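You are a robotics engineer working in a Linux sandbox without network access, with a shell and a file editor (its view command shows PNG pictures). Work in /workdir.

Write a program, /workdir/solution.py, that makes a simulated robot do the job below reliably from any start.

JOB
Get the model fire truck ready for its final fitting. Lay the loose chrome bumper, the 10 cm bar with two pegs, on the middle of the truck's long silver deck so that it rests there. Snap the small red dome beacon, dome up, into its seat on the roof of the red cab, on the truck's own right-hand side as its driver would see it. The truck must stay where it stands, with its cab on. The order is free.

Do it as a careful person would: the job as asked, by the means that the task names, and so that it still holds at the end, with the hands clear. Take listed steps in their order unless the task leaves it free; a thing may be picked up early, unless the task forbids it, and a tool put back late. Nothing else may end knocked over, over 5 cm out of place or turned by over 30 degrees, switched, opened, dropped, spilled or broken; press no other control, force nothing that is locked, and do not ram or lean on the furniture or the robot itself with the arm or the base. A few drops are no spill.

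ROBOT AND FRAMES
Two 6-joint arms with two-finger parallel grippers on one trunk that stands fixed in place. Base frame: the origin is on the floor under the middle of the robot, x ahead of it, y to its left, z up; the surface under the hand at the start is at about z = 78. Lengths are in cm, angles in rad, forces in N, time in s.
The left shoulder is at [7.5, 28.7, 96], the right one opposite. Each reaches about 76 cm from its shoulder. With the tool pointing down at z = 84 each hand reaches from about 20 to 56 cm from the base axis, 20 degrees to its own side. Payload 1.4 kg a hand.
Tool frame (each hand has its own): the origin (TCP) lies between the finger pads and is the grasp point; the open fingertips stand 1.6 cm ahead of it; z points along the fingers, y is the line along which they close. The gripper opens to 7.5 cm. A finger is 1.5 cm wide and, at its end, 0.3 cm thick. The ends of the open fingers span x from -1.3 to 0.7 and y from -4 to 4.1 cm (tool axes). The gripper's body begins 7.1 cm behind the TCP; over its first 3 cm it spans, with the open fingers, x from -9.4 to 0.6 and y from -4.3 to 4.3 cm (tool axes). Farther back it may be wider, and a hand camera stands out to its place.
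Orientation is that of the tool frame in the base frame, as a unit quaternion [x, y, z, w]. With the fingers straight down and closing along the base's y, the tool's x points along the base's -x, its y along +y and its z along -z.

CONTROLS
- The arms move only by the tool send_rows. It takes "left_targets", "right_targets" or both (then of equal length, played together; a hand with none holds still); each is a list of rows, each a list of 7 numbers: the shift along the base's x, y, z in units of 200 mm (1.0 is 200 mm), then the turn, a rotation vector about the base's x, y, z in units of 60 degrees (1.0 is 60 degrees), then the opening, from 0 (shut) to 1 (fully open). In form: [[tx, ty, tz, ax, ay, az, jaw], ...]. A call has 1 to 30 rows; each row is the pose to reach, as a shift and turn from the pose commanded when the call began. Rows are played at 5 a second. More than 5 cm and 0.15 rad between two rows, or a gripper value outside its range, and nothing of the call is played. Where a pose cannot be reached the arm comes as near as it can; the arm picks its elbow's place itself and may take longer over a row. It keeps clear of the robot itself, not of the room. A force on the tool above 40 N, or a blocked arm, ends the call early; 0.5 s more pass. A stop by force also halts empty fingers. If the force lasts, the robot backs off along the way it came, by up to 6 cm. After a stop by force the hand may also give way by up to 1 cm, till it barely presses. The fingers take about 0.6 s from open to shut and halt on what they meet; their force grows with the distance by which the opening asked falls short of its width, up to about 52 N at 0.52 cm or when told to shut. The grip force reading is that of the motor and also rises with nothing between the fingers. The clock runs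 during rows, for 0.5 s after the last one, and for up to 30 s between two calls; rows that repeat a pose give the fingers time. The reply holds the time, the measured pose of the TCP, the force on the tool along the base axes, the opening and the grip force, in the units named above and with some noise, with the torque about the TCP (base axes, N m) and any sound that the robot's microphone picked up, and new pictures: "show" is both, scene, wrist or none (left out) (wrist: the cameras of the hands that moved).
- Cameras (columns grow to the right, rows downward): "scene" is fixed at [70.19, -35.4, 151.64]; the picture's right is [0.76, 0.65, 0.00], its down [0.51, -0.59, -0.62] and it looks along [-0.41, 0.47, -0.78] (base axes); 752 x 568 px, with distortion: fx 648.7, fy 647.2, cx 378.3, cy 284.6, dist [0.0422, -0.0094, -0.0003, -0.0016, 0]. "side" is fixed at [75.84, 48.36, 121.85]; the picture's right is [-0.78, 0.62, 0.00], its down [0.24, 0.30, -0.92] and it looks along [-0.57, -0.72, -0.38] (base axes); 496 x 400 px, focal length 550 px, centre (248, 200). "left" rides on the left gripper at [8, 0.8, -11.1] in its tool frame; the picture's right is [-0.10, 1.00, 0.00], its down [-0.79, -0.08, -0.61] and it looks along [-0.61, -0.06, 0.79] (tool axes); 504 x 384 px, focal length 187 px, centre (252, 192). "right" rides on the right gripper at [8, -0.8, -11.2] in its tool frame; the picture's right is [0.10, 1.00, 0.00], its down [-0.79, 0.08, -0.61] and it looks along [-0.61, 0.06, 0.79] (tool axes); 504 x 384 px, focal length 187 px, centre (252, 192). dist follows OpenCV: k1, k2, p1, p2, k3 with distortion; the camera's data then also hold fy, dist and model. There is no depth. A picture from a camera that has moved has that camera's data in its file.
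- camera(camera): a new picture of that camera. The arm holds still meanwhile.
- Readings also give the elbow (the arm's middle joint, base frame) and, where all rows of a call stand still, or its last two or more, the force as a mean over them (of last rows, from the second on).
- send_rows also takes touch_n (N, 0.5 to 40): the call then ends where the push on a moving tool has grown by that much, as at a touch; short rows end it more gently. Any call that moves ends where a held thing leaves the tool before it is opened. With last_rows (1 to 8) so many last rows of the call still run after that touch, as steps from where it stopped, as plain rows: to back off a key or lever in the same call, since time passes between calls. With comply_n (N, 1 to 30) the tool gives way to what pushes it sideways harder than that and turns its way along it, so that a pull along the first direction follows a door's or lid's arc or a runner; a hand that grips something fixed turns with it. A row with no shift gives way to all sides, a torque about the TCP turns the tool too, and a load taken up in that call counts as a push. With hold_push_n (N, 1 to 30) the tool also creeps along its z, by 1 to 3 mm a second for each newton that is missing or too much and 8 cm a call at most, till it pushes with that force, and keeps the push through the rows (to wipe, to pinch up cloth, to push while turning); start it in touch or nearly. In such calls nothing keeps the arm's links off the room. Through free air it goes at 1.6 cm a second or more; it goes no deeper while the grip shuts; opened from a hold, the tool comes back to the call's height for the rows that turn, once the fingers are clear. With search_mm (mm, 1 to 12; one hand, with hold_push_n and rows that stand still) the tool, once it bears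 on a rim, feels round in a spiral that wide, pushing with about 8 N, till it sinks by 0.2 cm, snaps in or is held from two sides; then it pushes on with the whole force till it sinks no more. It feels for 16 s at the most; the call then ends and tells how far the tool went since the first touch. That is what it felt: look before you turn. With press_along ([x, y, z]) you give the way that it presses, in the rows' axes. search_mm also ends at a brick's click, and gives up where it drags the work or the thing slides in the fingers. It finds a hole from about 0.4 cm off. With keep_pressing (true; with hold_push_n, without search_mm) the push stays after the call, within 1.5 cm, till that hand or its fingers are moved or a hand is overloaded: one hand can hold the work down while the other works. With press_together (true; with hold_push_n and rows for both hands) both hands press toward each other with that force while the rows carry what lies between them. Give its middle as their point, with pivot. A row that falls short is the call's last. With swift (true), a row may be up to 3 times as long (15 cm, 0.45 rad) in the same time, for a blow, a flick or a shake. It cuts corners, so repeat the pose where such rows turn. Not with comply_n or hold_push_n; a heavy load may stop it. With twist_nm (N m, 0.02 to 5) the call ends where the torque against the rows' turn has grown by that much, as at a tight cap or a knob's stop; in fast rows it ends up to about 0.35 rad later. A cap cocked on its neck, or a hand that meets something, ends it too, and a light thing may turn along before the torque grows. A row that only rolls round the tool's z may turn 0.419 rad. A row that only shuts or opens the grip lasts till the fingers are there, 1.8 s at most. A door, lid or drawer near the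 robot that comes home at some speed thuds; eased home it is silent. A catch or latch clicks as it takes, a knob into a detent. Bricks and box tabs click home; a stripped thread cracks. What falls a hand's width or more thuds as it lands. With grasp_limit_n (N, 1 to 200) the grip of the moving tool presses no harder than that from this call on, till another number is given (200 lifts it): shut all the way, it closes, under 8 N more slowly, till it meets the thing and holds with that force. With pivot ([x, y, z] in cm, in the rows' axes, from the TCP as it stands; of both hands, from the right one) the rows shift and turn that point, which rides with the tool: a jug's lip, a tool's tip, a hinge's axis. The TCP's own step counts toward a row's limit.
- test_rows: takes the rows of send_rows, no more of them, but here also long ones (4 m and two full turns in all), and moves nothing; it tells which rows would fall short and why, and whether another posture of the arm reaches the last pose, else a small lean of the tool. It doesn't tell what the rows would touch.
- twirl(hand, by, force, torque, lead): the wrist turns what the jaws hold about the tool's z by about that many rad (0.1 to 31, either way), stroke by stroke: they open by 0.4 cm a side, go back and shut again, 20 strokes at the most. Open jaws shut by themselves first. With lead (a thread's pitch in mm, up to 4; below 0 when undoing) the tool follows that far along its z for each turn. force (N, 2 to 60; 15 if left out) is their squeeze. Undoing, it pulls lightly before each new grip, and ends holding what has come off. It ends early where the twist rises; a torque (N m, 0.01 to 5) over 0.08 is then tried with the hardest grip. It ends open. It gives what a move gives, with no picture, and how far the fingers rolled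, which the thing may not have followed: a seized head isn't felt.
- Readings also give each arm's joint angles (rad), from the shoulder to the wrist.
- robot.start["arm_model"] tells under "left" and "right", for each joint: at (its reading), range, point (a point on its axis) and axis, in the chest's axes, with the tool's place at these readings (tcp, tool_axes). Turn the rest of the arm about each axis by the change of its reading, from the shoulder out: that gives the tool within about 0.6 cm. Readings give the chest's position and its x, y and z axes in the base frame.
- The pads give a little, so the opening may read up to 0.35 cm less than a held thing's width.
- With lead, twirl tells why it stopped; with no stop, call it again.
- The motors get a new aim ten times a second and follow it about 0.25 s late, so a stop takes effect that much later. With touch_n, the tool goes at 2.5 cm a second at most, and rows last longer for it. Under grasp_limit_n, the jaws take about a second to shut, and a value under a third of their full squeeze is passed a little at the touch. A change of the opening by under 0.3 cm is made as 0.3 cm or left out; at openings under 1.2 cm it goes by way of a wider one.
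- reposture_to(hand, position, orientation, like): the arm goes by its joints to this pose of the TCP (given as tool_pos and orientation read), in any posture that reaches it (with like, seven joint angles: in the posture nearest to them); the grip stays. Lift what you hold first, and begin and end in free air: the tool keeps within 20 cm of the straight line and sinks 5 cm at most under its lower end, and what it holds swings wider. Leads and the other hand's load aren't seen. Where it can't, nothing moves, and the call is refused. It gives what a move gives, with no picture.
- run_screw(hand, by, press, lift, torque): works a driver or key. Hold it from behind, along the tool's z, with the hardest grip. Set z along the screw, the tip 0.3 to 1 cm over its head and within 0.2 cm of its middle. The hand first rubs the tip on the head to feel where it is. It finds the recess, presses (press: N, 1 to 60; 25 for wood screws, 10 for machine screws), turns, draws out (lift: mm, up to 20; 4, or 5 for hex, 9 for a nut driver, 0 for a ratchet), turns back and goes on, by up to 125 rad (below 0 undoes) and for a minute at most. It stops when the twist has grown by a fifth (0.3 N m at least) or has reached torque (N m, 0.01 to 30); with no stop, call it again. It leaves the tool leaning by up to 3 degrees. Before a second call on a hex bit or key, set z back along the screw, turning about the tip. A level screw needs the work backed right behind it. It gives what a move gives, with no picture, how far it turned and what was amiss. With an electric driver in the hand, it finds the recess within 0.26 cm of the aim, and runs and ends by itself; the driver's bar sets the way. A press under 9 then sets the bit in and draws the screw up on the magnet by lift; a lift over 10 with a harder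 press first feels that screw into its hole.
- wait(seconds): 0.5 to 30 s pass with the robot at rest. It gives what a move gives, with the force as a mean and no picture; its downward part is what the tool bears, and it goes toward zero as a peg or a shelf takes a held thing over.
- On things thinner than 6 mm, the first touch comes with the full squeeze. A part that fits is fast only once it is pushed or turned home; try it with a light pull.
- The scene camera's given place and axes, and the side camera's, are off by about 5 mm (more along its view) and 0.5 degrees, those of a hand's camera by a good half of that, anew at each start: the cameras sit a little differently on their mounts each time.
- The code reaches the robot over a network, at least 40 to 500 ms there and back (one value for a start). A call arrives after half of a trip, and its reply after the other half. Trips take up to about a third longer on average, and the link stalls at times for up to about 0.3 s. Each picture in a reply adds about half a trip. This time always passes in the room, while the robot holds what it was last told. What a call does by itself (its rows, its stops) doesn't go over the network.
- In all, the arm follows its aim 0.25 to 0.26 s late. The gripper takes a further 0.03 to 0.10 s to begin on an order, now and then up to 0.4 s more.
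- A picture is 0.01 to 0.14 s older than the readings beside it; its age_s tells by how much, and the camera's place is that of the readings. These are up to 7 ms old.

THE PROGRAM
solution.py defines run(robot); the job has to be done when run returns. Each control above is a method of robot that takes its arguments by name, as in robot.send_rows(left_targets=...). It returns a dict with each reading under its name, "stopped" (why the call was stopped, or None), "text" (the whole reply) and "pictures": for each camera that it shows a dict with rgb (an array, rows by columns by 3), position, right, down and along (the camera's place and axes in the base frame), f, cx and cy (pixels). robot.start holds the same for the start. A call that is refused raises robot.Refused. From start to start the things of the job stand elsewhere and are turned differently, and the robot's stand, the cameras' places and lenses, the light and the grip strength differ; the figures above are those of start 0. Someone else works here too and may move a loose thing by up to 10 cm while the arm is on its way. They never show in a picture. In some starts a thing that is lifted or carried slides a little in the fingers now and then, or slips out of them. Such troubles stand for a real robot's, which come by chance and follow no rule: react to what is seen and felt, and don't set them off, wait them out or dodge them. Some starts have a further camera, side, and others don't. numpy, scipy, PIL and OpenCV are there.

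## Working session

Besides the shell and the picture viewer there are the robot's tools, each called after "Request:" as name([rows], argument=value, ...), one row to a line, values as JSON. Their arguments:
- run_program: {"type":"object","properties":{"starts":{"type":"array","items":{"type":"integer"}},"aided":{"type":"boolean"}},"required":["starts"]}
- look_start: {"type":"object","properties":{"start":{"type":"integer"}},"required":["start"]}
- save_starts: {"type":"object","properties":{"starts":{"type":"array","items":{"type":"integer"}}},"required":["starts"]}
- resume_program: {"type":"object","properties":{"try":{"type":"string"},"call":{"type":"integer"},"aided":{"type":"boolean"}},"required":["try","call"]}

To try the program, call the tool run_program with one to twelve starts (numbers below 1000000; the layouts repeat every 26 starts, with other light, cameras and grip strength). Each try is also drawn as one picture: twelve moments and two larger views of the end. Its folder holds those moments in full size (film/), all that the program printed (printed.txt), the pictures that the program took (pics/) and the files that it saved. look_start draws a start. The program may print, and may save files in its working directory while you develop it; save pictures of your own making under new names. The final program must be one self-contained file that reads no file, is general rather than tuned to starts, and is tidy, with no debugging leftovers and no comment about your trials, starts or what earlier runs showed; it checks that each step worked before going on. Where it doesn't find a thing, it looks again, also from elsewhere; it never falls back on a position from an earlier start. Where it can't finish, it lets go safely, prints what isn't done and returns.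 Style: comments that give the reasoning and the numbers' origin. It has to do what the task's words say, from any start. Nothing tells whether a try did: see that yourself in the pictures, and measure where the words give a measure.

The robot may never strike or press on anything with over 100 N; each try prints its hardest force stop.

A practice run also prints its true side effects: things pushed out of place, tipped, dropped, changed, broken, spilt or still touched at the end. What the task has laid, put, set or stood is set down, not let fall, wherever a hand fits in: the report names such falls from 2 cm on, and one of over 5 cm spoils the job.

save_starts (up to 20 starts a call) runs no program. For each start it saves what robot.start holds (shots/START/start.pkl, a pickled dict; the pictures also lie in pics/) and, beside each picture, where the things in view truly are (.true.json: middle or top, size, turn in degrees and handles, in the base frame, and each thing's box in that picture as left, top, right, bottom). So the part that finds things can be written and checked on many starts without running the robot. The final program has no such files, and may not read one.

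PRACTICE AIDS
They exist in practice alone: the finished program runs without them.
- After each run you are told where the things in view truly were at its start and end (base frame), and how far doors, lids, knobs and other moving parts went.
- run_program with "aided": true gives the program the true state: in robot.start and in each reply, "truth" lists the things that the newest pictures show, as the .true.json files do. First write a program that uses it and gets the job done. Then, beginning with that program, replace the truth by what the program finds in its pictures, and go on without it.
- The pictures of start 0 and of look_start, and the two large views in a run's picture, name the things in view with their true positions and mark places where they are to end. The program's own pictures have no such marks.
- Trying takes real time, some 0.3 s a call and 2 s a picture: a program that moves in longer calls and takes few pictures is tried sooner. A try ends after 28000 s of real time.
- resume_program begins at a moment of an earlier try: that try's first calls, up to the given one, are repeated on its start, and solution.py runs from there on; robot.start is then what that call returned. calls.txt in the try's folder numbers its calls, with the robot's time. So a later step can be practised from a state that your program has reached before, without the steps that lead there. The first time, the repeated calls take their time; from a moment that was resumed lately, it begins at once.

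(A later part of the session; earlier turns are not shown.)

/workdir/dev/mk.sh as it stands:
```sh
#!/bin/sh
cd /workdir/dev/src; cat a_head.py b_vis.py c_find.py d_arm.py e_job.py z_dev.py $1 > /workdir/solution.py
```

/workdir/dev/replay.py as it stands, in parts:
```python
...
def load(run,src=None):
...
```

```bash
cd /workdir/dev; sed -n 275,475p src/e_job.py; cat xb.py
```

```text
            _, origin, yaw = find_truck(view)
            fitted = self.align_fixed(view.inside(turn(UP * yaw), origin))
            if fitted is not None:
                axes = view.axes @ fitted.axes.T
                frame = turn(UP * np.arctan2(axes[1, 0], axes[0, 0]))
                roof = view.on_level(fitted.project(ROOF_MIDDLE), ROOF_MIDDLE[2])
                for hand in self.hands:
                    hand.frame, hand.origin = frame, roof - ROOF_MIDDLE
                self.rear, self.front = sorted(self.hands, key=lambda hand: hand.shoulder()[1])
                note("truck", hand.origin, np.degrees(np.arctan2(axes[1, 0], axes[0, 0])))
                return
        raise Trouble("the truck is not to be seen")

    @staticmethod
    def align_fixed(view):
        """The truck may be some cm and degrees off, the camera's own tilt only about 0.5 degrees."""
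        return align_with_truck(view, ROOF_MIDDLE, np.array([1.5, 1.5, 0.4, 0.008, 0.008, 0.06]))

    def fixed_view(self, camera):
        view = self.link.view(camera).inside(self.front.frame, self.front.origin)
        return self.align_fixed(view) or view

    def views(self):
        """A new picture of each camera in turn, in the truck's frame; the hands look from above it."""
        for camera in self.cameras:
            if camera in self.hands:
                view = self.lookout(camera, SEAT if camera is self.front else DECK_MIDDLE)
                camera.travel(camera.parking())
            else:
                view = self.fixed_view(camera)
            yield view

    def lookout(self, hand, place):
        """Look down on the truck and on place from above, and take the hand's bearings anew."""
        # From over the cab slantwise back, or from over the deck's middle: both ends are in view.
        y, yaw = (0, -40) if place[1] > -8 or hand is self.front else (-22, 0)
        for x, z in ((3, 94), (0, 96), (-4, 94)):
            choices = (hand.solve(np.array([x, y, z]), attitude(yaw, pitch), 0.12) for pitch in range(5, 41, 5))
            q = next((q for q in choices if q is not None and q[2] > 0.7), None)
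            if q is not None:
                hand.travel(q, FULL_OPEN)
                hand.mount = np.eye(3), np.zeros(3)
                hand.look()
                if hand.sight_fingers(afresh=True) and (view := hand.sight_truck(afresh=True)):
                    note("lookout", hand)
                    return view
                note("lookout FAILED", hand)
        raise Trouble(f"the {hand.side} hand's camera can't make out the truck")

    def withdraw(self):
        """Take both hands away from the truck; the one that steadies it goes last, but in any case."""
        try:
            park(self.front)
        finally:
            park(self.rear)

    def put_back(self):
        """Set what a hand still holds down where it was taken."""
        for hand in self.hands:
            if hand.holds():
                above = hand.moved(hand.load.taken, 1.5 * UP)
                hand.travel(hand.moved(above, 2 * UP))
                hand.slide_in(above)
                hand.slide_in(hand.load.taken)
                let_go(hand)

    def persist(self, step, tries):
        """Try a step, each time from clear hands, till it works; gives whether it did."""
        for _ in range(tries):
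            try:
                self.withdraw()
                step()
                return True
            except Trouble as trouble:
                print("Setback:", trouble)
                self.cameras.rotate(-1)  # the first one may have misled
                note("TROUBLE", step.__name__, str(trouble), self.front, _truth("chrome bumper"))
        return False

    # -------- the beacon

    @staticmethod
    def sight_beacon(view, area, least):
        """The dome's place, or None. It is redder than the wood by 0.3 or more from close by, and
        by about half of that where it covers only a few pixels."""
        score, place = find_beacon(view, *area)
        note("sight beacon", score, place)
        return place if score > least else None

    def seek_beacon(self):
        for view in self.views():
            if (dome := self.sight_beacon(view, TABLE_AREA, 0.13)) is not None:
                return dome
        raise Trouble("the beacon is not to be seen")

    @staticmethod
    def dome_grip_x(pitch):
        """A leaning pad reaches lowest at one corner, so the dome is taken nearer to that."""
        return np.clip(0.15 + pitch / 70, -0.2, 0.55)

    @staticmethod
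    def plan_seat(hand, pitch):
        """The hand's attitude over the seat, or None. Best is the view from the front left, which
        has the roof and the deck beside the fingers."""
        for yaw in sorted(range(-120, 121, 10), key=lambda yaw: abs(yaw + 29)):
            R = attitude(yaw, pitch)
            q = hand.solve(over(SEAT, R, 0.2, 0, 1), R, 0.1)
            if q is not None and q[2] > 0.8:
                return R
        return None

    def plan_beacon(self, hand, dome):
        """The most upright way to take the beacon that also reaches the seat: the hand's attitude at
        the beacon and at the seat, and its pitch. The pads must stand plumb, since the dome lines
        up with them, and the less the hand turns afterwards the better."""
        def rate(yaw, pitch):
            R = attitude(yaw, pitch)
            return standing_cost(hand, dome - DOME_Z * UP, R, self.dome_grip_x(pitch), DOME_STRADDLE, 1.1)

        at_seat = {pitch: R for pitch in range(-15, 46, 3) if (R := self.plan_seat(hand, pitch)) is not None}
        plan = cheapest([(abs(pitch - 6) + 3 * max(0, pitch - 30) + abs(yaw + 30) / 8, yaw, pitch)
                         for pitch in at_seat for yaw in range(-180, 180, 5)], rate)
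        note("plan", hand.side, plan, dome)
        if plan is None:
            raise Trouble("the beacon is out of reach")
        _, yaw, pitch = plan
        return attitude(yaw, pitch), at_seat[pitch], pitch

    def hold_truck(self, hand):
        """The seat lies ahead of the front axle, and the push that snaps the beacon in would about
        tip the truck. A few newtons on the deck prevent that, and keep it from rolling."""
        self.lookout(hand, HOLD_DOWN)
        yaw = hand.bearing(HOLD_DOWN)
        plan = cheapest([(pitch, pitch) for pitch in range(0, 31, 5)], lambda pitch: standing_cost(
            hand, HOLD_DOWN + 2 * UP, attitude(yaw, pitch), TIP_MIDDLE, 1.5, 1.1))
        if plan is None:
            raise Trouble("the deck is out of reach")
        R = attitude(yaw, plan[1])
        aim = hand.reach(over(HOLD_DOWN, R, TIP_MIDDLE, 1.5, 1.5), R)
        hand.travel(hand.moved(aim, 1.5 * UP), 1.5)
        hand.slide_in(aim)
        feel(hand, aim, DECK_Z)

    def take_beacon(self, hand, dome):
        seen = self.sight_beacon(self.lookout(hand, dome), (dome, MOVED_BY), 0.13)
        dome = dome if seen is None else seen
        for _ in range(4):  # till it is found where it was expected
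            R, at_seat, pitch = self.plan_beacon(hand, dome)
            goal = hand.reach(over(dome - DOME_Z * UP, R, self.dome_grip_x(pitch), 0, DOME_STRADDLE), R)
            hand.travel(hand.moved(goal, HOVER * UP), DOME_STRADDLE)
            expected, dome = dome, self.sight_beacon(hand.look(), (dome, MOVED_BY), 0.2)
            note("hover", hand)
            if dome is None:
                raise Trouble("the beacon is not where it was")
            if length(dome - expected) < 1.5:
                break
        pinch = Pinch(hand, dome, self.dome_grip_x(pitch))
        aim, held = pinch.close(pinch.approach())
        if hand.holds():
            hand.load = Load(held, [], at_seat, aim)
            hand.rise(3)
            self.sight_load(hand)
            note("lifted", hand, hand.read("gripper_width"), hand.load.middle)
        if not hand.holds():
            raise Trouble("the beacon is not in the fingers")

    @staticmethod
    def sight_load(hand):
        """See where the dome sits between the pads, taking its height there as known."""
        hand.look()
        view, middle, up = hand.own, hand.load.middle, hand.load.axes[2]
        pixel = measure_dome(view, middle, 0.6)
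        if pixel is not None:
            ray = view.ray(pixel)
            hand.load = hand.load._replace(middle=view.place + ray * ((middle - view.place) @ up) / (ray @ up))

    @staticmethod
    def seat_error(hand, height=0.0):
        """From the held beacon to the place where its peg is at that height over the seat."""
        for _ in range(3):
            hand.look()
            if not hand.holds():
                raise Trouble("the beacon is not in the fingers")
            if hand.sight_truck(afresh=False):
                p, R = hand.pose()
                return SEAT + (DOME_Z + height) * UP - (p + R @ hand.load.middle)
        raise Trouble("the roof can't be made out")

    def find_hole(self, hand, aim):
        """Tap round the seat, starting from aim. Whenever the peg sinks in, yield the hand's aim and
        the further leans that may set the beacon upright, the likeliest first.

        The hole leaves about 0.5 mm of play and has no lead-in, and sliding the peg only drags the
        loose cab along. Each tap lands a millimetre off by chance, and the camera tells where."""
        search = Search(SEAT - hand.placed().place, lambda lean: hand.leant(aim, lean, hand.load.middle)[2] > 0.5)
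        wanted, lean = np.zeros(3), np.zeros(3)
        for _ in range(300):
            leaning = hand.leant(aim, lean, hand.load.middle)
            hand.slide_in(leaning, 1.5)
            hand.press(leaning, TAP_FORCE)
            at, level = -self.seat_error(hand), hand.reading()[0][2]

# test hook: no beacon; the first carry is dropped from a rolled hand
Job.seat_beacon=lambda self:None
_take=Job.take_bumper; _n=[0]
def _t(self,*a):
    hand=_take(self,*a); _n[0]+=1
    if _n[0]==1:
        hand.rise(2.5)
        p,R=hand.pose(); b=np.array(hand.load.balls)[:,:3]@R.T
        along=(b[2]-b[0])/8; pegs=(b[3]+b[4])/2-b[1]
        s=np.sign(np.cross(along,pegs)[2])
        for _ in range(6): hand.follow([hand.leant(hand.joints(),along*s*0.15,np.array([0,0,1.6]))])
        hand.look(); note('tilted bumper',hand.pose()[0])
        hand.set_opening(5.0,3); hand.look(); note('dropped bumper'); hand.load=None; hand.rise(4)
        raise Trouble('test drop')
    return hand
Job.take_bumper=_t
```

```bash
cd /workdir/dev; cat src/d_arm.py
```

```text
# ---------------------------------------------------------------- the arms

# How far (rad) each joint trails its aim before friction lets it move, from the shoulder out.
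DEAD_BAND = np.array([3, 13, 6, 5, 3, 6]) * 1e-3
STIFFNESS = np.array([80, 80, 80, 10, 10, 10])  # N m for each rad that a joint trails its aim
STRAIGHT_ELBOW = 0.3  # rad: the arm is stretched at 0.24, and near that the hand can't be steered
TIP_Z, TIP_X = 1.6, (-0.46, 0.59)  # the fingers' end edge in the tool's frame


class Link:
    """The robot, with the newest of each reading."""

    def __init__(self, robot):
        self.robot, self.state = robot, dict(robot.start)
        self.snapped = False  # whether a snap was heard, and no pop since

    def call(self, control, **arguments):
        try:
            reply = getattr(self.robot, control)(**arguments)
        except self.robot.Refused as refusal:
            raise Trouble(f"the robot refused a move: {refusal}") from None
        self.state.update(reply)
        for sound in re.findall("snap|pop", str(reply.get("heard"))):
            self.snapped = sound == "snap"
        return reply

    def listen(self):
        """A part may snap or pop a moment after the hand has stopped."""
        self.call("wait", seconds=0.5)

    def view(self, camera):
        return View(self.call("camera", camera=camera)["pictures"][camera])


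class Arm:
    """One arm's kinematics and moves, by its readings and in the base frame. Moves are planned for
    the joints, since that is where the friction is."""

    def __init__(self, link, side):
        self.link, self.side = link, side
        model = link.state["arm_model"][side]
        chest = square(np.transpose(link.state["chest axes"]))
        origin = np.array(link.state["chest position"])
        self.used = length(model["axis"]) > 0.5  # six of the seven listed joints exist
        self.rest = np.array(model["at"])[self.used]
        self.low, self.high = np.array(model["range"])[self.used].T
        self.low[2] = STRAIGHT_ELBOW
        self.points = np.array(model["point"])[self.used] @ chest.T + origin
        self.axes = np.array(model["axis"])[self.used] @ chest.T
        self.axes /= length(self.axes)[:, None]
        self.rest_tcp = chest @ model["tcp"] + origin
        self.rest_axes = square(chest @ np.transpose(model["tool_axes"]))
        self.bias = np.zeros(6)   # rad: how far the joints truly stand beyond their readings
        self.aim = self.joints()  # what was last commanded, less the sag: rows count from it
        self.opening = FULL_OPEN

    def read(self, name):
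        return np.array(self.link.state[f"{self.side}_{name}"])

    def joints(self):
        return self.read("joint angles")[self.used]

    def reading(self):
        return self.read("tool_pos"), Rotation.from_quat(self.read("orientation")).as_matrix()

    def forward(self, q, jacobian=False):
        """The hand's pose with these joint readings, as the robot's arm model tells it."""
        steps = turn(self.axes * (q + self.bias - self.rest)[:, None])
        R, t = np.eye(3), np.zeros(3)
        points, axes = np.empty((6, 3)), np.empty((6, 3))
        for j in range(6):
            points[j], axes[j] = R @ self.points[j] + t, R @ self.axes[j]
            R = R @ steps[j]
            t = points[j] - R @ self.points[j]
        p, R = R @ self.rest_tcp + t, R @ self.rest_axes
        if jacobian:  # a radian counts as 20 cm, the length of the hand
            return p, R, np.vstack([np.cross(axes, p - points).T, 20 * axes.T])
        return p, R

    def nominal(self, q):
        """The pose that the robot itself reckons with for these joints."""
        return self.forward(q - self.bias)

    def inverse(self, p, R, margin):
        """The joints for a pose, keeping the margin (rad) from their limits, or None."""
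        bearing, rest_bearing = (np.arctan2(*(to - self.points[0])[1::-1]) for to in (p, self.rest_tcp))
        swivel = (np.arctan2(-R[0, 1], R[1, 1]) - bearing + np.pi) % (2 * np.pi) - np.pi
        if abs(swivel) > self.high[5] + 0.4:
            return None
        first, last = np.sign(self.axes[[0, 5]] @ UP)  # the two arms are mirror images
        q = np.array([self.rest[0] + first * (bearing - rest_bearing), 1.0, 1.0, 1.0, np.pi / 2, last * swivel])
        before = np.inf
        for count in range(30):
            q = np.clip(q, self.low + margin, self.high - margin)
            p_now, R_now, J = self.forward(q, True)
            error = np.r_[p - p_now, 20 * turn_between(R_now, R)]
            if length(error) < 0.005:
                return q
            if length(error) > 0.97 * before and count > 4:
                break
            before = length(error)
            step = np.linalg.solve(J.T @ J + 0.02 * np.eye(6), J.T @ error)
            q = q + step / max(1, np.abs(step).max() / 0.5)
        return None

    def shifted(self, q, shift):
        """Joints that shift the hand; its attitude is kept as far as the joints allow."""
        steps = int(np.ceil(length(shift) / 1.0))
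        for _ in range(steps):
            J = self.forward(q, True)[2] * np.array([1, 1, 1, 0.1, 0.1, 0.1])[:, None]
            wanted = np.r_[np.divide(shift, steps), 0, 0, 0]
            q = np.clip(q + np.linalg.solve(J.T @ J + 0.5 * np.eye(6), J.T @ wanted), self.low, self.high)
        return q

    def strain(self, force):
        """What to add to the aims so that the fingertips, where they stand, push with that force (N).
        Merely aiming lower would push along the fingers, as the wrist is so much softer than the rest."""
        _, R, J = self.forward(self.joints(), True)
        torque = J[:3].T @ force + J[3:].T @ np.cross(TIP_Z * R[:, 2], force) / 20
        return torque / 100 / STIFFNESS

    def send(self, aims, openings=None, **options):
        """Play joint aims as rows."""
        openings = np.broadcast_to(self.opening if openings is None else openings, len(aims))
        self.opening = openings[-1]
        for first in range(0, len(aims), 30):
            p0, R0 = self.nominal(self.aim)
            rows = [[*((p - p0) / 20), *(turn_between(R0, R) / (np.pi / 3)), opening / FULL_OPEN]
                    for (p, R), opening in zip(map(self.nominal, aims[first:first + 30]), openings[first:])]
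            reply = self.link.call("send_rows", **{f"{self.side}_targets": np.array(rows).tolist()}, **options)
            self.aim = aims[first + len(rows) - 1]
            if reply["stopped"]:
                self.aim = self.joints()  # after a stop, rows count from where the hand is
                raise Trouble(f"the {self.side} arm was stopped: {reply['stopped']}")
            # A strained wrist alone is reported as falling short too, but by no distance.
            if any(float(cm) > 1 for cm in re.findall(r"short by (\d+\.?\d*) cm", reply["text"])):
                raise Trouble(f"the {self.side} hand can't reach far enough")

    def set_opening(self, opening, rows=2, **options):
        self.send([self.aim] * rows, opening, **options)

    def between(self, corners):
        """Joint waypoints through the corners, about 2 cm or 0.07 rad of the hand apart."""
        path = []
        for start, end in zip(corners, corners[1:]):
            J = self.forward((start + end) / 2, True)[2] @ (end - start)
            steps = int(np.ceil(max(length(J[:3]) / 2, length(J[3:]) / 20 / 0.07, np.abs(end - start).max() / 0.1)))
            path += [start + (end - start) * (k + 1) / steps for k in range(steps)]
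        return path

    def lag(self):
        """From the hand to its aim."""
        return self.nominal(self.aim)[0] - self.reading()[0]

    def astray(self):
        """Whether something holds the hand back: friction and sag leave it only up to 1.5 cm from its aim."""
        return length(self.lag()) > 2.5

    def follow(self, path, opening=None):
        """Go along joint waypoints, each joint's aim leading by its dead band."""
        start = last = self.joints()
        lead, aims = self.aim - last, []
        for q in path + path[-1:]:
            moving = np.abs(q - last) > 4e-4
            lead = np.where(moving, np.sign(q - last) * DEAD_BAND, lead)
            last = np.where(moving, q, last)
            aims.append(last + lead)
        self.send(self.between([self.aim, aims[0]])[:-1] + aims, opening)
        if self.astray():  # it may only be late
            self.link.call("wait", seconds=2)
            if self.astray():
                self.aim = self.joints()
                raise Trouble(f"the {self.side} arm doesn't get to where it was sent")
        q = self.joints()  # a joint that has moved trails by its dead band; the rest is sag
        kept = np.clip(self.aim - q, -1.5 * DEAD_BAND, 1.5 * DEAD_BAND)
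        self.aim = q + np.where(np.abs(q - start) > 0.02, lead, kept)

    def slide_in(self, aim, run_up=1.0, openings=None):
        """Come down onto an aim so that every joint is sliding, and always the same way round:
        friction then leaves the hand at the same place each time, within a millimetre. The wrist
        makes up for the sideways part; a run-up of 1 is about a centimetre high."""
        J = self.forward(aim, True)[2]
        way = np.array([3.5, 16, 10.5, 0, 0, 9]) * 1e-3 * run_up
        way[3:5] = np.linalg.lstsq(J[:2, 3:5], -J[:2] @ way, rcond=None)[0]
        lead, rows = np.sign(way) * DEAD_BAND, round(3 * run_up)
        back = self.between([self.aim, aim - way - lead])
        aims = back + back[-1:] + [aim + lead - way * k / rows for k in range(rows, -1, -1)] + [aim + lead, aim]
        if openings:  # wide on the way, narrow once there
            self.send(aims + [aim], [openings[0]] * len(aims) + [openings[1]])
        else:
            self.send(aims)

    def press(self, aim, force):
        """Bear straight down with that force (N), aim being where the hand just touches."""
        goal = aim + self.strain(-force * UP)
        self.send(self.between([self.aim, goal]) + [goal])

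    def rocked(self, q, lean, pivot):
        """Joints that turn the hand by a small rotation vector about a point of the tool's frame."""
        fixed = self.forward(q)[0] + self.forward(q)[1] @ pivot
        for _ in range(3):
            _, R, J = self.forward(q, True)
            q = q + np.linalg.solve(J, np.r_[np.cross(R @ pivot, lean), 20 * lean] / 3)
        p, R = self.forward(q)
        return self.shifted(q, fixed - p - R @ pivot)


class Hand(Arm):
    """An arm as its camera measures it against the truck, in the truck's frame."""

    def __init__(self, link, side):
        super().__init__(link, side)
        self.frame, self.origin = np.eye(3), np.zeros(3)  # the truck's frame in the base frame
        self.offset = np.zeros(3)                         # the error that the joints' bias leaves
        self.mount = np.eye(3), np.zeros(3)               # from the camera's given seat to its true one
        self.own = None                                   # the newest picture, in the tool's frame
        self.load = None                                  # what it holds

    def pose(self, q=None):
        """The hand's true pose with these joints, or else as it stands."""
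        p, R = self.forward(self.joints() if q is None else q)
        if q is None:  # the tool's pose is read more finely than the joints are
            (p_read, R_read), (p0, R0) = self.reading(), self.nominal(self.joints())
            p, R = p + p_read - p0, R_read @ R0.T @ R
        return (p - self.origin) @ self.frame + self.offset, self.frame.T @ R

    def correct(self, p, R):
        """Take this as the hand's true pose. The readings' twist follows the wrist's three joints."""
        for _ in range(2):
            axes = self.forward(self.joints(), True)[2][3:, 3:] / 20
            self.bias[3:] += np.linalg.solve(axes, self.frame @ turn_between(self.pose()[1], R))
        self.offset = self.offset + p - self.pose()[0]

    def solve(self, p, R, margin=0.02):
        """The joints for a true pose, or None."""
        return self.inverse(self.frame @ (p - self.offset) + self.origin, self.frame @ R, margin)

    def reach(self, p, R):
        """The joints for a true pose. Up to 3 cm beyond the arm's range, the attitude gives way."""
        outward = turn(UP * np.radians(self.bearing(p)))[:, 0]
        for beyond in range(4):
            if (q := self.solve(p - beyond * outward, R, 0)) is not None:
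                return self.moved(q, beyond * outward)
        raise Trouble(f"the {self.side} hand can't reach far enough")

    def moved(self, q, shift):
        return self.shifted(q, self.frame @ shift)

    def leant(self, q, lean, pivot):
        return self.rocked(q, self.frame @ lean, pivot)

    def shoulder(self):
        return (self.points[0] - self.origin) @ self.frame

    def bearing(self, p):
        """The direction (degrees) in which a place lies from the shoulder."""
        x, y, _ = p - self.shoulder()
        return np.degrees(np.arctan2(y, x))

    def shape(self, opening):
        """Balls (tool x, y, z, radius) round the fingers, the body, the camera and the load."""
        balls = [(x, side * (opening / 2 + thick), z, 0) for side in (-1, 1)
                 for z, back, thick in ((TIP_Z, -0.5, 0.3), (-1.2, -2.6, 0.8), (-3, -4.2, 1.6), (-5, -6.5, 2.6))
                 for x in np.linspace(back, 0.6, 3)]
        balls += [(x, y, -7.1, 0) for x in np.linspace(-9.4, 0.6, 5) for y in (-4.3, 0, 4.3)]
        balls += [(3, 0, -13, 0.8), (6, 0, -13, 0.8), (8.6, 0.8 if self.side == "left" else -0.8, -11.9, 1.8)]
        return np.array(balls + (self.load.balls if self.load else []))

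    def clearance(self, p, R, opening, table=True):
        """How near the hand comes to the truck, and to the table, in this pose."""
        balls = self.shape(opening)
        points = balls[:, :3] @ R.T + p
        outside = np.maximum(np.maximum(TRUCK_BOXES[:, None, 0] - points, points - TRUCK_BOXES[:, None, 1]), 0)
        gaps = length(outside).min(axis=0)
        if table:  # 1.5 cm more for the loose parts on it
            gaps = np.minimum(gaps, points[:, 2] - TABLE - 1.5)
        return (gaps - balls[:, 3]).min()

    def travel(self, goal, opening=None):
        """Go to the joints of goal by the lowest way that keeps 2 cm off the truck and the table.
        Where the ends are nearer than that, the way must leave them steeply."""
        start = self.joints()
        widest = max(self.opening, opening or 0)
        ends = [(p, self.clearance(p, R, widest)) for p, R in map(self.pose, (start, goal))]

        def free(q):
            p, R = self.pose(q)
            wanted = min(2.0, *(gap + 0.5 * length((p - end)[:2]) for end, gap in ends))
            return self.clearance(p, R, widest) > wanted - 0.15

        for up, down in sorted(itertools.product((0, 3, 6, 9, 13), repeat=2), key=sum):
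            path = self.between([start, self.moved(start, UP * up), self.moved(goal, UP * down), goal])
            if all(map(free, path)):
                return self.follow(path or [goal], opening)
        raise Trouble(f"the {self.side} hand has no free way")

    def rise(self, height):
        q = self.joints()
        self.follow([self.moved(q, UP * z) for z in np.linspace(0, height, 2 + int(height))[1:]])

    def draw_out(self):
        """Shift the load away from the truck, should it reach in under the deck's edge."""
        p, R = self.pose()
        if self.clearance(p, R, 0, table=False) < 1:
            shifts = [2.5 * turn(UP * angle)[0] for angle in np.arange(8) * np.pi / 4]
            shift = max(shifts, key=lambda shift: self.clearance(p + shift, R, 0, table=False))
            self.follow([self.moved(self.joints(), shift * part) for part in (0.5, 1)])

    def parking(self):
        """Beside the robot, back from the table and clear of the other arm."""
        side = 1 if self.side == "left" else -1
        return self.inverse(np.array([23, side * 39, 100]), attitude(side * 25), 0.02)

    def holds(self):
        """Empty fingers shut all the way; the thinnest grip, on the beacon, reads about 0.6 cm."""
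        return self.opening == 0 and self.read("gripper_width") > 0.35

    def look(self):
        """Take a picture with the hand's camera, and give it in the truck's frame."""
        own = self.link.view(self.side).inside(*self.reading()[::-1]).carried(*self.mount)
        mask_gripper(own, self.read("gripper_width"))
        self.own = own
        return self.placed()

    def placed(self):
        """The newest picture in the truck's frame."""
        return self.own.carried(*self.pose()[::-1])

    def sight_fingers(self, afresh):
        """Correct the camera's seat by where the newest picture shows the fingers. Only wide open
        do they tell their distance; after that, just their middle is followed."""
        own, width = copy.copy(self.own), self.read("gripper_width")
        own.clear = np.ones_like(own.clear)
        # A hand's camera sits about 3 mm and 0.2 degrees off its given seat.
        slack = np.array([0.3, 0.3, 0.3, 0.003, 0.003, 0.003] if afresh else [0, 0.05, 0, 0, 0, 0])
        reaches = (8, 6, 4, 3, 2, 2) if afresh else (2, 2)
        fitted, counts = fit_edges(own, lambda view: finger_outlines(view, width), own.place, slack, reaches)
        if any(fits < 0.6 * seen for seen, fits in counts):
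            return False
        axes = square(fitted.axes @ own.axes.T)
        self.mount = axes @ self.mount[0], axes @ (self.mount[1] - own.place) + fitted.place
        mask_gripper(fitted, width)
        self.own = fitted
        return True

    def sight_truck(self, afresh):
        """Correct the hand's pose by where the newest picture shows the truck, and give the picture
        with that pose. The joints' bias hardly changes, so only a fresh start takes the attitude over."""
        p, R = self.pose()
        # The readings alone are off by up to a centimetre and 6 degrees; once corrected, by a third of that.
        slack = np.array([1.2, 1.2, 0.7, 0.06, 0.06, 0.06] if afresh else [0.4, 0.4, 0.3, 0.015, 0.015, 0.015])
        fitted = align_with_truck(self.placed(), p, slack, 50 if afresh else 30)
        if fitted is not None:
            axes = fitted.axes @ self.own.axes.T
            self.correct(fitted.place - axes @ self.own.place, axes if afresh else R)
        return fitted
```

```bash
cd /workdir/runs; for s in 200 201 202 208; do echo "=== $s"; grep -v "home_in\|track bumper" 102_start$s/notes.txt | cut -c1-230 | tail -32; done; ls 102_start202
```

```text
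=== 200
#4 truck [41.27 10.78  0.  ] -0.67 
#5 sight bumper 0.87 [ 13.25 -30.69  78.  ] ([ 13.28 -30.75  77.99] 2.66) bu[ 12.4 -30.3  79.4] t4 y152
#9 lookout <r dp[ 3.78  0.19 -0.49] dR[ 6.9 -1.1  1.1] be[12.  -2.8 78.6] t0 y-90> 
#9 sight bumper 0.14 [ 13.88 -41.54  78.  ] None bu[ 12.4 -30.3  79.4] t4 y152
#9 plan right (24.47 (-90 10 (-0.15 0 0) 2.80 0) 0 0 0) 
#11 sight bumper 1.07 [ 13.82 -30.57  77.5 ] ([ 13.7  -30.78  78.08] 2.66) bu[ 12.4 -30.3  79.4] t4 y152
#16 touch <r dp[ 3.33  0.21 -0.49] dR[ 6.9 -1.1  0.9] be[12.  -2.8 78.6] t0 y-90> 0.90 0.21 
#19 closed bumper 1.38 [ 0.11 -0.    1.77] bu[ 12.3 -30.2  79.5] t3 y152
#21 lifted bumper 1.38 bu[ 12.1 -30.3  80.3] t3 y152
#24 TROUBLE lay_bumper the right arm was stopped: stopped in row 5 (right hand): the force on the tool passed its limit at 40 N (the readings are from after the stop); the commanded pose is now the measured one <l dp[0. 0. 0.] dR[
#25 TROUBLE lay_bumper the right arm was stopped: stopped in row 2 (right hand): the force on the tool passed its limit at 40 N (the readings are from after the stop); the commanded pose is now the measured one <l dp[0. 0. 0.] dR[
#26 TROUBLE lay_bumper the right arm was stopped: stopped in row 5 (right hand): the force on the tool passed its limit at 40 N (the readings are from after the stop); the commanded pose is now the measured one <l dp[0. 0. 0.] dR[
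#31 over deck 1.38 <r dp[ 3.79  0.21 -0.47] dR[ 6.9 -1.1  0.9] be[12.  -2.8 78.6] t0 y-90> 
#34 touch <r dp[ 3.79  0.21 -0.47] dR[ 6.9 -1.1  0.9] be[12.  -2.8 78.6] t0 y-90> 0.90 0.55 
#36 down bumper 1.38 bu[  0.4 -18.7  85.8] t9 y179
#43 lookout <r dp[ 3.74  0.34 -0.47] dR[ 7.  -1.   1.1] be[12.  -2.8 78.6] t0 y-90> 
#44 sight bumper 0.73 [  1.2 -18.8  83.8] ([  1.14 -18.9   83.79] 3.13) bu[  0.3 -18.9  85. ] t0 y179
#44 final [  1.13 -18.9   83.8 ] 3.13 False bu[  0.3 -18.9  85. ] t0 y179
#44 cpu 11.49 
=== 201
#3 truck [40.1   4.47  0.  ] 0.15 
#4 sight bumper 0.77 [ 12.68 -34.31  78.  ] ([ 12.59 -34.26  78.  ] 3.28) bu[ 11.6 -34.2  79.2] t0 y-173
#8 lookout <r dp[-0.13 -0.77  0.25] dR[-0.6 -0.7  1.7] be[12.  -2.8 78.6] t0 y-90> 
#8 sight bumper 0.32 [ 12.71 -34.65  78.  ] ([ 12.41 -34.16  78.01] 3.30) bu[ 11.6 -34.2  79.2] t0 y-173
#8 plan right (24.60 (-90 10 (-0.15 0 0) 2.80 0) 0 0 0) 
#10 sight bumper 0.58 [ 11.68 -24.36  77.5 ] ([ 11.69 -24.4   77.47] 3.26) bu[ 10.9 -24.5  79.2] t0 y-173
#10 TROUBLE lay_bumper the bumper has been moved <l dp[0. 0. 0.] dR[0. 0. 0.] be[12.  -2.8 78.6] t0 y-90> bu[ 10.9 -24.5  79.2] t0 y-173 
#14 sight bumper 0.73 [ 11.9 -24.3  78. ] ([ 11.96 -24.27  78.  ] 3.26) bu[ 10.9 -24.5  79.2] t0 y-173
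#18 lookout <r dp[-0.07 -0.73  0.24] dR[-0.5 -0.7  1.7] be[12.  -2.8 78.6] t0 y-90> 
#18 sight bumper 0.30 [ 11.96 -24.07  78.  ] ([ 11.68 -24.41  78.  ] 3.27) bu[ 10.9 -24.5  79.2] t0 y-173
#18 plan right (24.60 (-90 10 (-0.15 0 0) 2.80 0) 0 0 0) 
#20 sight bumper 0.93 [ 11.64 -24.21  77.5 ] ([ 11.73 -24.47  77.94] 3.27) bu[ 10.9 -24.5  79.2] t0 y-173
#25 touch <r dp[-0.11 -0.64  0.24] dR[-0.5 -0.7  1.9] be[12.  -2.8 78.6] t0 y-90> 0.90 0.13 
#28 closed bumper 1.42 [0.14 0.   1.77] bu[ 10.8 -24.5  79.2] t0 y-173
#30 lifted bumper 1.42 bu[ 10.6 -24.6  80. ] t1 y-173
#34 TROUBLE lay_bumper the right arm was stopped: stopped in row 10 (right hand): the force on the tool passed its limit at 40 N (the readings are from after the stop); the commanded pose is now the measured one <l dp[0. 0. 0.] dR
#40 over deck 1.4 <r dp[ 0.01 -0.64  0.13] dR[-0.5 -0.7  1.9] be[12.  -2.8 78.6] t0 y-90> 
#42 touch <r dp[ 0.01 -0.64  0.13] dR[-0.5 -0.7  1.9] be[12.  -2.6 78.6] t0 y-90> 0.90 0.04 
#44 down bumper 1.4 bu[  0.4 -18.5  85.6] t2 y180
#51 lookout <l dp[-0.26 -0.29 -0.  ] dR[-0.4  1.4  0.5] be[12.  -2.6 78.6] t0 y-90> 
#52 sight bumper 0.64 [  1.4 -18.6  83.8] ([  1.28 -18.54  83.79] 3.14) bu[  0.4 -18.5  85. ] t0 y180
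#52 final [  1.28 -18.53  83.8 ] 3.14 False bu[  0.4 -18.5  85. ] t0 y180
#52 cpu 14.53 
=== 202
#32 TROUBLE lay_bumper the right arm was stopped: stopped in row 6 (right hand): the held thing left the tool; the commanded pose is now the measured one <l dp[0. 0. 0.] dR[0. 0. 0.] be[11.8  0.3 78.6] t0 y-90> bu[  2.6 -34.8  79.
#37 sight bumper 0.38 [ -3.25 -24.63  83.8 ] None bu[  2.6 -34.8  79.4] t120 y133
#38 sight bumper 0.19 [ -3.42 -24.57  83.8 ] None bu[  2.6 -34.8  79.4] t120 y133
#40 lookout FAILED <l dp[0. 0. 0.] dR[0. 0. 0.] be[11.8  0.3 78.6] t0 y-90> 
#42 lookout <l dp[0.99 3.34 0.26] dR[ 0.5 -0.6 13.8] be[11.8  0.3 78.6] t0 y-90> 
#43 sight bumper 0.13 [ -4.1  -10.49  83.8 ] None bu[  2.6 -34.8  79.4] t120 y133
#45 lookout <r dp[-0.41  2.89  1.81] dR[-4.5  3.4 -8.6] be[11.8  0.3 78.6] t0 y-90> 
#46 sight bumper 0.23 [-5.53  1.73 78.  ] None bu[  2.6 -34.8  79.4] t120 y133
#48 sight fallen bumper ((0 None None) (0.19 [  0.24 -41.4   78.  ] 2.02) (0.26 [ -2.  -23.4  83.8] -0.02) (0.22 [  5.03 -34.46  78.  ] 0.40) (0.24 [  4.12 -23.44  83.8 ] 3.04)) bu[  2.6 -34.8  79.4] t120 y133
#50 lookout <r dp[3.23 3.92 0.31] dR[-1.6  1.5 -9. ] be[11.8  0.3 78.6] t0 y-90> 
#50 sight bumper 0.26 [ -3.67 -11.08  83.8 ] None bu[  2.6 -34.8  79.4] t120 y133
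#50 plan right (75.42 (90 30 (0 0 0) 4.50 0) 0 0 8) 
#54 sight bumper 0.19 [ -1.75 -32.67  83.3 ] None bu[  2.6 -34.8  79.4] t120 y133
#56 sight bumper 0.22 [ -1.75 -32.65  83.3 ] None bu[  2.6 -34.8  79.4] t120 y133
#57 touch <r dp[3.26 3.92 0.35] dR[-1.6  1.5 -9. ] be[11.8  0.4 78.6] t0 y-90> 0.90 0.17 
#62 closed bumper 0.0 [-0.04 -0.    2.06] bu[  2.7 -34.6  79.4] t120 y133
#62 TROUBLE lay_bumper the bumper is not in the fingers <l dp[0.99 3.34 0.26] dR[ 0.5 -0.6 13.8] be[11.9  0.5 78.6] t0 y-90> bu[  2.7 -34.6  79.4] t120 y133 
#68 sight bumper 0.23 [ -3.33 -17.43  83.8 ] None bu[  2.7 -34.6  79.4] t120 y133
#70 lookout <l dp[0.69 4.08 0.06] dR[-0.8  0.2 16.7] be[11.9  0.5 78.6] t0 y-90> 
#71 sight bumper 0.24 [ -3.41 -10.28  83.8 ] None bu[  2.7 -34.6  79.4] t120 y133
#73 lookout <r dp[3.64 3.5  0.28] dR[-1.6  1.2 -9.2] be[11.9  0.5 78.6] t0 y-90> 
#74 sight bumper 0.22 [-6.07  1.98 78.  ] None bu[  2.7 -34.6  79.4] t120 y133
#75 sight bumper 0.38 [ -3.25 -24.63  83.8 ] None bu[  2.7 -34.6  79.4] t120 y133
#77 sight fallen bumper ((0 None None) (0.19 [  0.6  -41.22  78.  ] 2.04) (0.26 [ -2.  -23.4  83.8] -0.02) (0.22 [  5.03 -34.46  78.  ] 0.40) (0.26 [ -2.01 -24.8   83.8 ] -0.03)) bu[  2.7 -34.6  79.4] t120 y133
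#79 lookout <r dp[3.51 3.44 0.29] dR[-1.7  1.3 -9.2] be[11.9  0.5 78.6] t0 y-90> 
#79 sight bumper 0.20 [ -3.52 -12.55  83.8 ] None bu[  2.7 -34.6  79.4] t120 y133
#79 plan right (75.42 (90 30 (0 0 0) 4.50 0) 0 0 8) 
#83 sight bumper 0.19 [ -1.36 -33.21  83.8 ] None bu[  2.7 -34.6  79.4] t120 y133
#84 touch <r dp[3.56 3.44 0.35] dR[-1.7  1.3 -9.2] be[11.9  0.5 78.6] t0 y-90> 0.90 0.14 
#87 closed bumper 0.0 [ 0.12 -0.    2.06] bu[  2.8 -34.1  79.4] t120 y133
#87 TROUBLE lay_bumper the bumper is not in the fingers <l dp[0.69 4.08 0.06] dR[-0.8  0.2 16.7] be[12.   1.  78.6] t0 y-90> bu[  2.8 -34.1  79.4] t120 y133 
#92 cpu 37.03 
=== 208
#17 touch <r dp[ 1.49  0.07 -0.04] dR[ 2.5  0.2 -3.6] be[12.  -2.8 78.6] t0 y-90> 0.90 0.13 
#20 closed bumper 2.61 [-2.09 -0.    1.75] bu[ 11.5 -15.   79.4] t3 y104
#22 lifted bumper 2.61 bu[ 11.3 -15.   80.1] t3 y104
#30 tilted bumper [ 11.46 -14.96  82.44] bu[ 11.5 -15.4  81.5] t49 y103
#32 dropped bumper bu[ 11.7 -17.1  79.9] t90 y-167
#33 TROUBLE lay_bumper test drop <l dp[0. 0. 0.] dR[0. 0. 0.] be[12.  -2.8 78.6] t0 y-90> bu[ 11.7 -17.1  79.9] t90 y-167 
#36 sight bumper 0.17 [-22.04  -7.33  78.  ] None bu[ 11.7 -17.1  79.9] t90 y-167
#38 lookout <l dp[-0.23 -0.05  0.24] dR[-0.1  1.1  1. ] be[12.  -2.8 78.6] t0 y-90> 
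#39 sight bumper 0.19 [ -3.41 -10.28  83.8 ] None bu[ 11.7 -17.1  79.9] t90 y-167
#41 lookout <r dp[ 1.23  0.16 -0.07] dR[ 2.7  0.3 -1.3] be[12.  -2.8 78.6] t0 y-90> 
#42 sight bumper 0.24 [-5.68  2.47 78.  ] None bu[ 11.7 -17.1  79.9] t90 y-167
#43 sight bumper 0.27 [ -3.54 -10.66  83.8 ] None bu[ 11.7 -17.1  79.9] t90 y-167
#45 sight fallen bumper ((0 None None) (0.23 [ 11.11 -16.72  78.  ] 1.76) (0.01 [  2.41 -18.63  83.8 ] 1.48) (0.39 [ 11.22 -16.28  78.  ] 1.82) (0.03 [ 4.47 -9.99 83.8 ] 1.13)) bu[ 11.7 -17.1  79.9] t90 y-167
#47 lookout <r dp[ 1.22  0.14 -0.08] dR[ 2.7  0.3 -1.3] be[12.  -2.8 78.6] t0 y-90> 
#47 sight bumper 0.05 [ 13.62 -23.08  78.  ] None bu[ 11.7 -17.1  79.9] t90 y-167
#47 plan right (28.62 (-90 30 (0 0 0) 4.50 0) 0 4 0) 
#51 sight bumper 0.11 [12.27 -4.63 79.  ] None bu[ 11.7 -17.1  79.9] t90 y-167
#52 touch <r dp[ 1.21  0.1  -0.07] dR[ 2.7  0.3 -1.3] be[12.  -2.8 78.6] t0 y-90> 0.90 0.15 
#55 closed bumper 0.79 [0.23 0.   1.79] bu[ 11.8 -17.1  79.9] t89 y176
#57 lifted bumper 0.79 bu[ 11.8 -17.1  80.9] t89 y175
#59 over deck 0.79 <r dp[ 1.17  0.1  -0.11] dR[ 2.7  0.3 -1.3] be[12.  -2.8 78.6] t0 y-90> 
#61 touch <r dp[ 1.17  0.1  -0.11] dR[ 2.7  0.3 -1.3] be[12.  -2.6 78.6] t0 y-90> 0.90 0.02 
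#63 down bumper 0.79 bu[  1.1 -18.1  85.9] t87 y-129
#69 sight bumper 0.19 [-22.1   -7.14  78.  ] None bu[  1.1 -18.1  85.6] t90 y-88
#71 lookout <l dp[-0.78  0.25  0.28] dR[-0.9  1.6  0.9] be[12.  -2.6 78.6] t0 y-90> 
#72 sight bumper 0.21 [ -3.6  -10.22  83.8 ] None bu[  1.1 -18.1  85.6] t90 y-88
#74 lookout <r dp[ 1.23  0.33 -0.11] dR[ 2.7  0.2 -1.3] be[12.  -2.6 78.6] t0 y-90> 
#75 sight bumper 0.25 [-6.24  1.85 78.  ] None bu[  1.1 -18.1  85.6] t90 y-88
#76 sight bumper 0.27 [ -3.55 -10.85  83.8 ] None bu[  1.1 -18.1  85.6] t90 y-88
#78 sight fallen bumper ((0 None None) (0.06 [ 15.33 -14.77  78.  ] 0.00) (0.39 [  1.  -18.4  83.8] 0.00) (0.18 [  5.35 -18.25  78.  ] 0.10) (0.31 [  1.  -18.   83.8] -0.03)) bu[  1.1 -18.1  85.6] t90 y-88
#78 final [  1.  -18.4  83.8] 0.00 True bu[  1.1 -18.1  85.6] t90 y-88
#78 cpu 26.68 
calls.txt
film
film.png
log.pkl
notes.txt
pics
printed.txt
solution.py
start.pkl
```

```bash
cd /workdir/runs; sed -n 19,32p 102_start200/calls.txt | cut -c1-260; echo; sed -n 28,38p 102_start201/calls.txt | cut -c1-260; cat ../dev/sh.py | head -40; python3 - <<'E'
import pickle
L=pickle.load(open('102_start200/log.pkl','rb'))
print(type(L),len(L))
for k in range(19,31):
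    e=L[k]
    print(k, type(e), (e.keys() if hasattr(e,'keys') else [type(x) for x in e]))
    break
E
```

```text
19 40.3 s send_rows
20 41.5 s send_rows
21 41.7 s camera
22 43.3 s send_rows
23 45.1 s send_rows
24 47.0 s send_rows
25 47.9 s send_rows
26 49.8 s send_rows
27 51.5 s send_rows
28 57.2 s send_rows
29 64.0 s send_rows
30 64.8 s send_rows
31 65.0 s camera
32 67.6 s send_rows

28 67.1 s send_rows
29 68.4 s send_rows
30 68.6 s camera
31 70.2 s send_rows
32 72.2 s send_rows
33 73.5 s send_rows
34 76.0 s send_rows
35 77.9 s send_rows
36 84.7 s send_rows
37 86.2 s send_rows
38 92.9 s send_rows
# usage: sh.py run n[:crop] ...   crop: f(ull) z(oom at tips) m(edium)
import sys,pickle,cv2,numpy as np,glob
run=glob.glob('/workdir/runs/'+sys.argv[1]+'*')[0]; L=pickle.load(open(run+'/log.pkl','rb')); ims=[]
for a in sys.argv[2:]:
    n,k=(a.split(':')+['f'])[:2]; p=list(L[int(n)-1][1]['pictures'].values())[0]; im=cv2.imdecode(p['rgb'],1)
    if k=='z': im=im[140:200,215:295]
    if k=='m': im=im[95:230,165:345]
    im=cv2.resize(im,(400,300),interpolation=cv2.INTER_CUBIC if k!='f' else cv2.INTER_AREA); ims.append(cv2.putText(im,n,(3,15),0,.5,(255,255,0)))
while len(ims)%3 and len(ims)>3: ims.append(ims[0]*0)
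cv2.imwrite('/workdir/dev/m.png',np.vstack([np.hstack(ims[i:i+3]) for i in range(0,len(ims),3)])[...,::-1])
<class 'list'> 44
19 <class 'tuple'> [<class 'str'>, <class 'dict'>]
```

View /workdir/runs/102_start200/film.png

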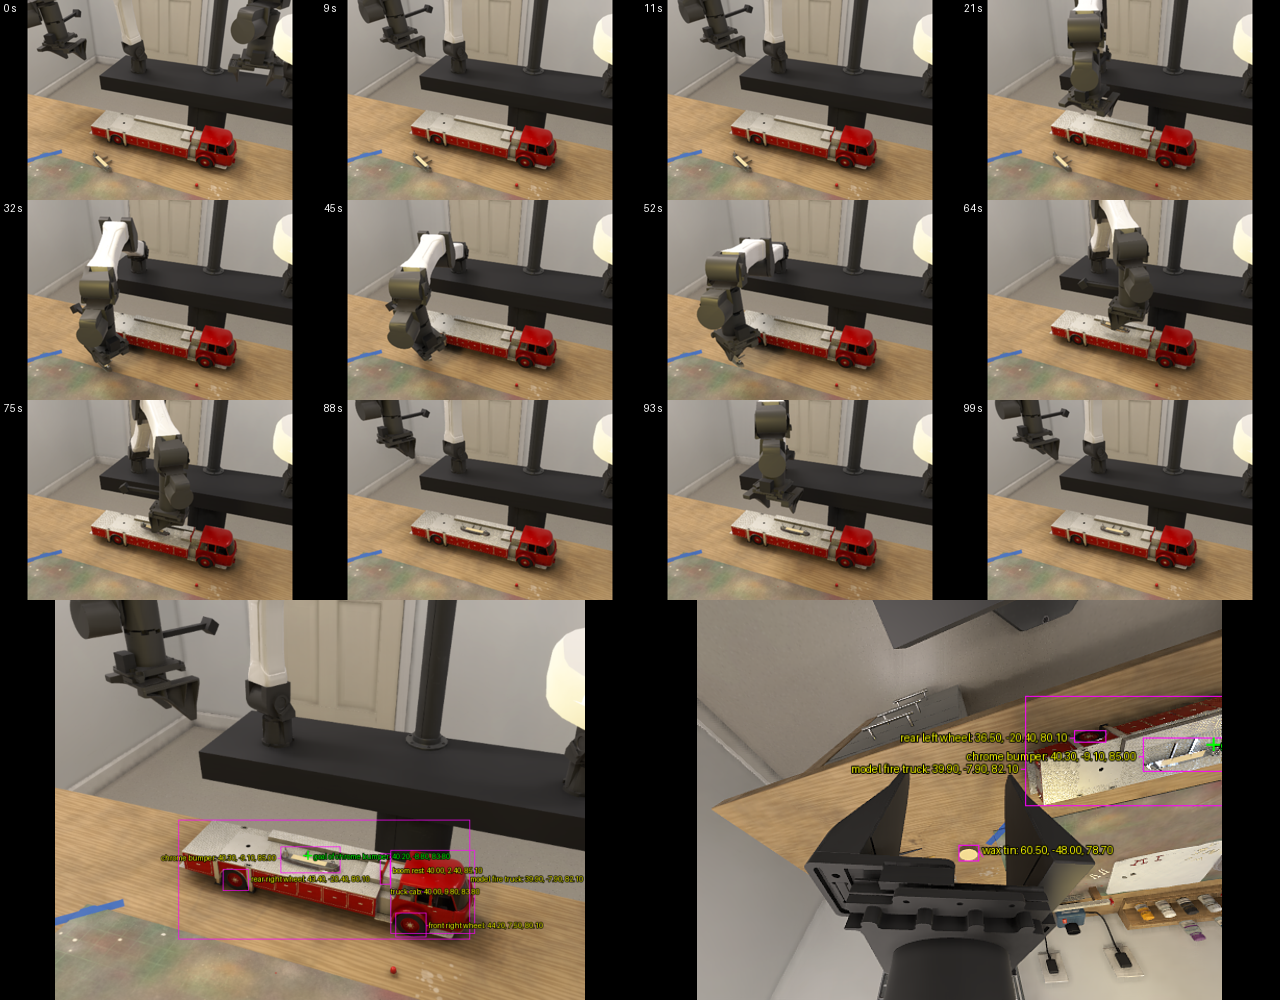

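```bash
cd /workdir/runs; python3 - <<'E'
import pickle,numpy as np
for s,r in ((200,range(19,29)),(201,range(29,37)),(202,range(19,33))):
    L=pickle.load(open(f'102_start{s}/log.pkl','rb'))
    print(s)
    for k in r:
        n,e=L[k]
        if 'right_tool_pos' in e: print(k+1,n,e['right_tool_pos'],e['right_wrist_force'],np.round(e['right_joint angles'],2),(e['stopped'] or '')[:50])
E
```

```text
200
20 send_rows [53.6, -19.78, 81.38] [5.6, 2.2, -1.5] [ 0.29  0.98  0.    1.04  1.    1.61 -0.8 ] 
21 camera [53.6, -19.78, 81.38] [5.6, 2.2, -1.5] [ 0.29  0.98  0.    1.04  1.    1.61 -0.8 ] 
22 send_rows [53.4, -20.0, 83.94] [1.2, 0.5, -1.7] [ 0.29  0.93  0.    1.03  1.05  1.61 -0.8 ] 
23 send_rows [53.5, -20.18, 83.39] [-12.0, -3.4, -1.9] [ 0.25  1.09  0.    0.75  1.27  1.51 -0.84] 
24 send_rows [60.73, -18.51, 85.03] [-26.4, -6.7, -4.6] [ 0.24  1.17  0.    0.54  1.13  1.49 -0.84] stopped in row 5 (right hand): the force on the to
25 send_rows [59.36, -18.9, 82.8] [8.7, 2.4, 0.6] [ 0.24  1.18  0.    0.58  1.14  1.49 -0.83] stopped in row 2 (right hand): the force on the to
26 send_rows [58.84, -19.12, 83.68] [-0.4, 1.4, -1.2] [ 0.24  1.17  0.    0.58  1.17  1.49 -0.84] stopped in row 5 (right hand): the force on the to
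27 send_rows [59.37, -19.0, 87.22] [-21.5, -5.3, -8.0] [ 0.24  1.1   0.    0.58  1.18  1.49 -0.84] 
28 send_rows [25.06, -40.61, 100.54] [4.2, -1.8, 2.7] [-0.48 -0.14  0.    1.84  1.32  1.58 -0.07] 
29 send_rows [41.92, -6.43, 88.46] [-6.3, -5.8, -1.7] [ 0.67  0.64  0.    1.36  1.02  1.6  -0.9 ] 
201
30 camera [51.88, -19.59, 80.5] [3.8, 1.0, -2.1] [ 0.32  0.96  0.    1.12  1.08  1.59 -1.4 ] 
31 send_rows [51.78, -19.59, 82.71] [-0.7, -0.5, -1.8] [ 0.32  0.92  0.    1.1   1.13  1.59 -1.41] 
32 send_rows [52.14, -19.69, 82.8] [-5.5, -1.7, -1.4] [ 0.31  1.14  0.    0.69  1.46  1.56 -1.43] 
33 send_rows [52.6, -19.69, 82.73] [-5.1, -1.6, 0.3] [ 0.3   1.2   0.    0.57  1.53  1.55 -1.46] 
34 send_rows [51.58, -19.91, 79.89] [-0.8, -0.1, 4.9] [ 0.32  1.33  0.    0.46  1.6   1.58 -1.46] stopped in row 10 (right hand): the force on the t
35 send_rows [55.32, -18.65, 81.39] [6.1, 2.7, -1.1] [ 0.31  1.29  0.    0.44  1.48  1.58 -1.47] 
36 send_rows [26.33, -39.89, 100.31] [4.1, -1.0, 2.0] [-0.41 -0.01  0.    1.74  1.41  1.58 -0.22] 
37 send_rows [22.69, -39.34, 99.99] [2.2, -0.6, 1.5] [-0.48 -0.14  0.    1.88  1.4   1.58 -0.09] 
202
20 send_rows [57.03, -20.51, 80.51] [0.8, -1.3, -2.1] [ 0.17  1.06  0.    0.92  0.92  1.41 -0.42] 
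21 camera [57.03, -20.51, 80.51] [0.8, -1.3, -2.1] [ 0.17  1.06  0.    0.92  0.92  1.41 -0.42] 
22 send_rows [57.23, -20.42, 83.17] [2.1, 0.2, -1.4] [ 0.17  1.02  0.    0.89  0.97  1.42 -0.42] 
23 send_rows [57.13, -20.61, 83.19] [-6.6, 0.2, -0.7] [ 0.12  1.12  0.    0.71  1.11  1.28 -0.43] 
24 send_rows [57.45, -20.73, 83.89] [-0.9, 0.0, 2.1] [ 0.08  1.31  0.    0.31  1.36  1.13 -0.45] 
25 send_rows [54.82, -21.06, 80.01] [0.5, -1.6, 13.9] [ 0.01  1.45  0.    0.26  1.45  0.93 -0.43] 
26 wait [54.82, -21.06, 80.01] [-0.3, -1.3, 14.2] [ 0.01  1.45  0.    0.26  1.45  0.93 -0.43] 
27 send_rows [53.03, -21.05, 80.16] [3.4, -1.9, 6.9] [ 0.01  1.39  0.    0.4   1.45  0.92 -0.42] 
28 wait [53.01, -21.05, 80.15] [3.3, -0.4, 8.4] [ 0.01  1.39  0.    0.4   1.45  0.92 -0.42] 
29 send_rows [50.49, -21.46, 80.7] [-5.0, -0.4, -1.4] [ 0.01  1.34  0.    0.5   1.51  0.96 -0.42] 
30 wait [50.49, -21.47, 80.7] [-3.7, 0.3, -0.8] [ 0.01  1.34  0.    0.5   1.51  0.97 -0.42] 
31 send_rows [50.87, -21.55, 83.78] [7.1, 0.2, -1.9] [ 0.01  1.26  0.    0.51  1.52  0.97 -0.41] 
32 send_rows [46.99, -28.54, 91.84] [0.0, -0.7, 0.6] [-0.11  0.89  0.    0.86  1.52  1.12 -0.32] stopped in row 6 (right hand): the held thing left
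33 send_rows [47.0, -28.52, 91.9] [-0.1, -0.5, 0.3] [-0.11  0.89  0.    0.86  1.52  1.12 -0.32] 
```

```bash
cd /workdir/dev; cp -r src src_102; ./mk.sh; grep -c "test hook" ../solution.py
```

```text
0
```

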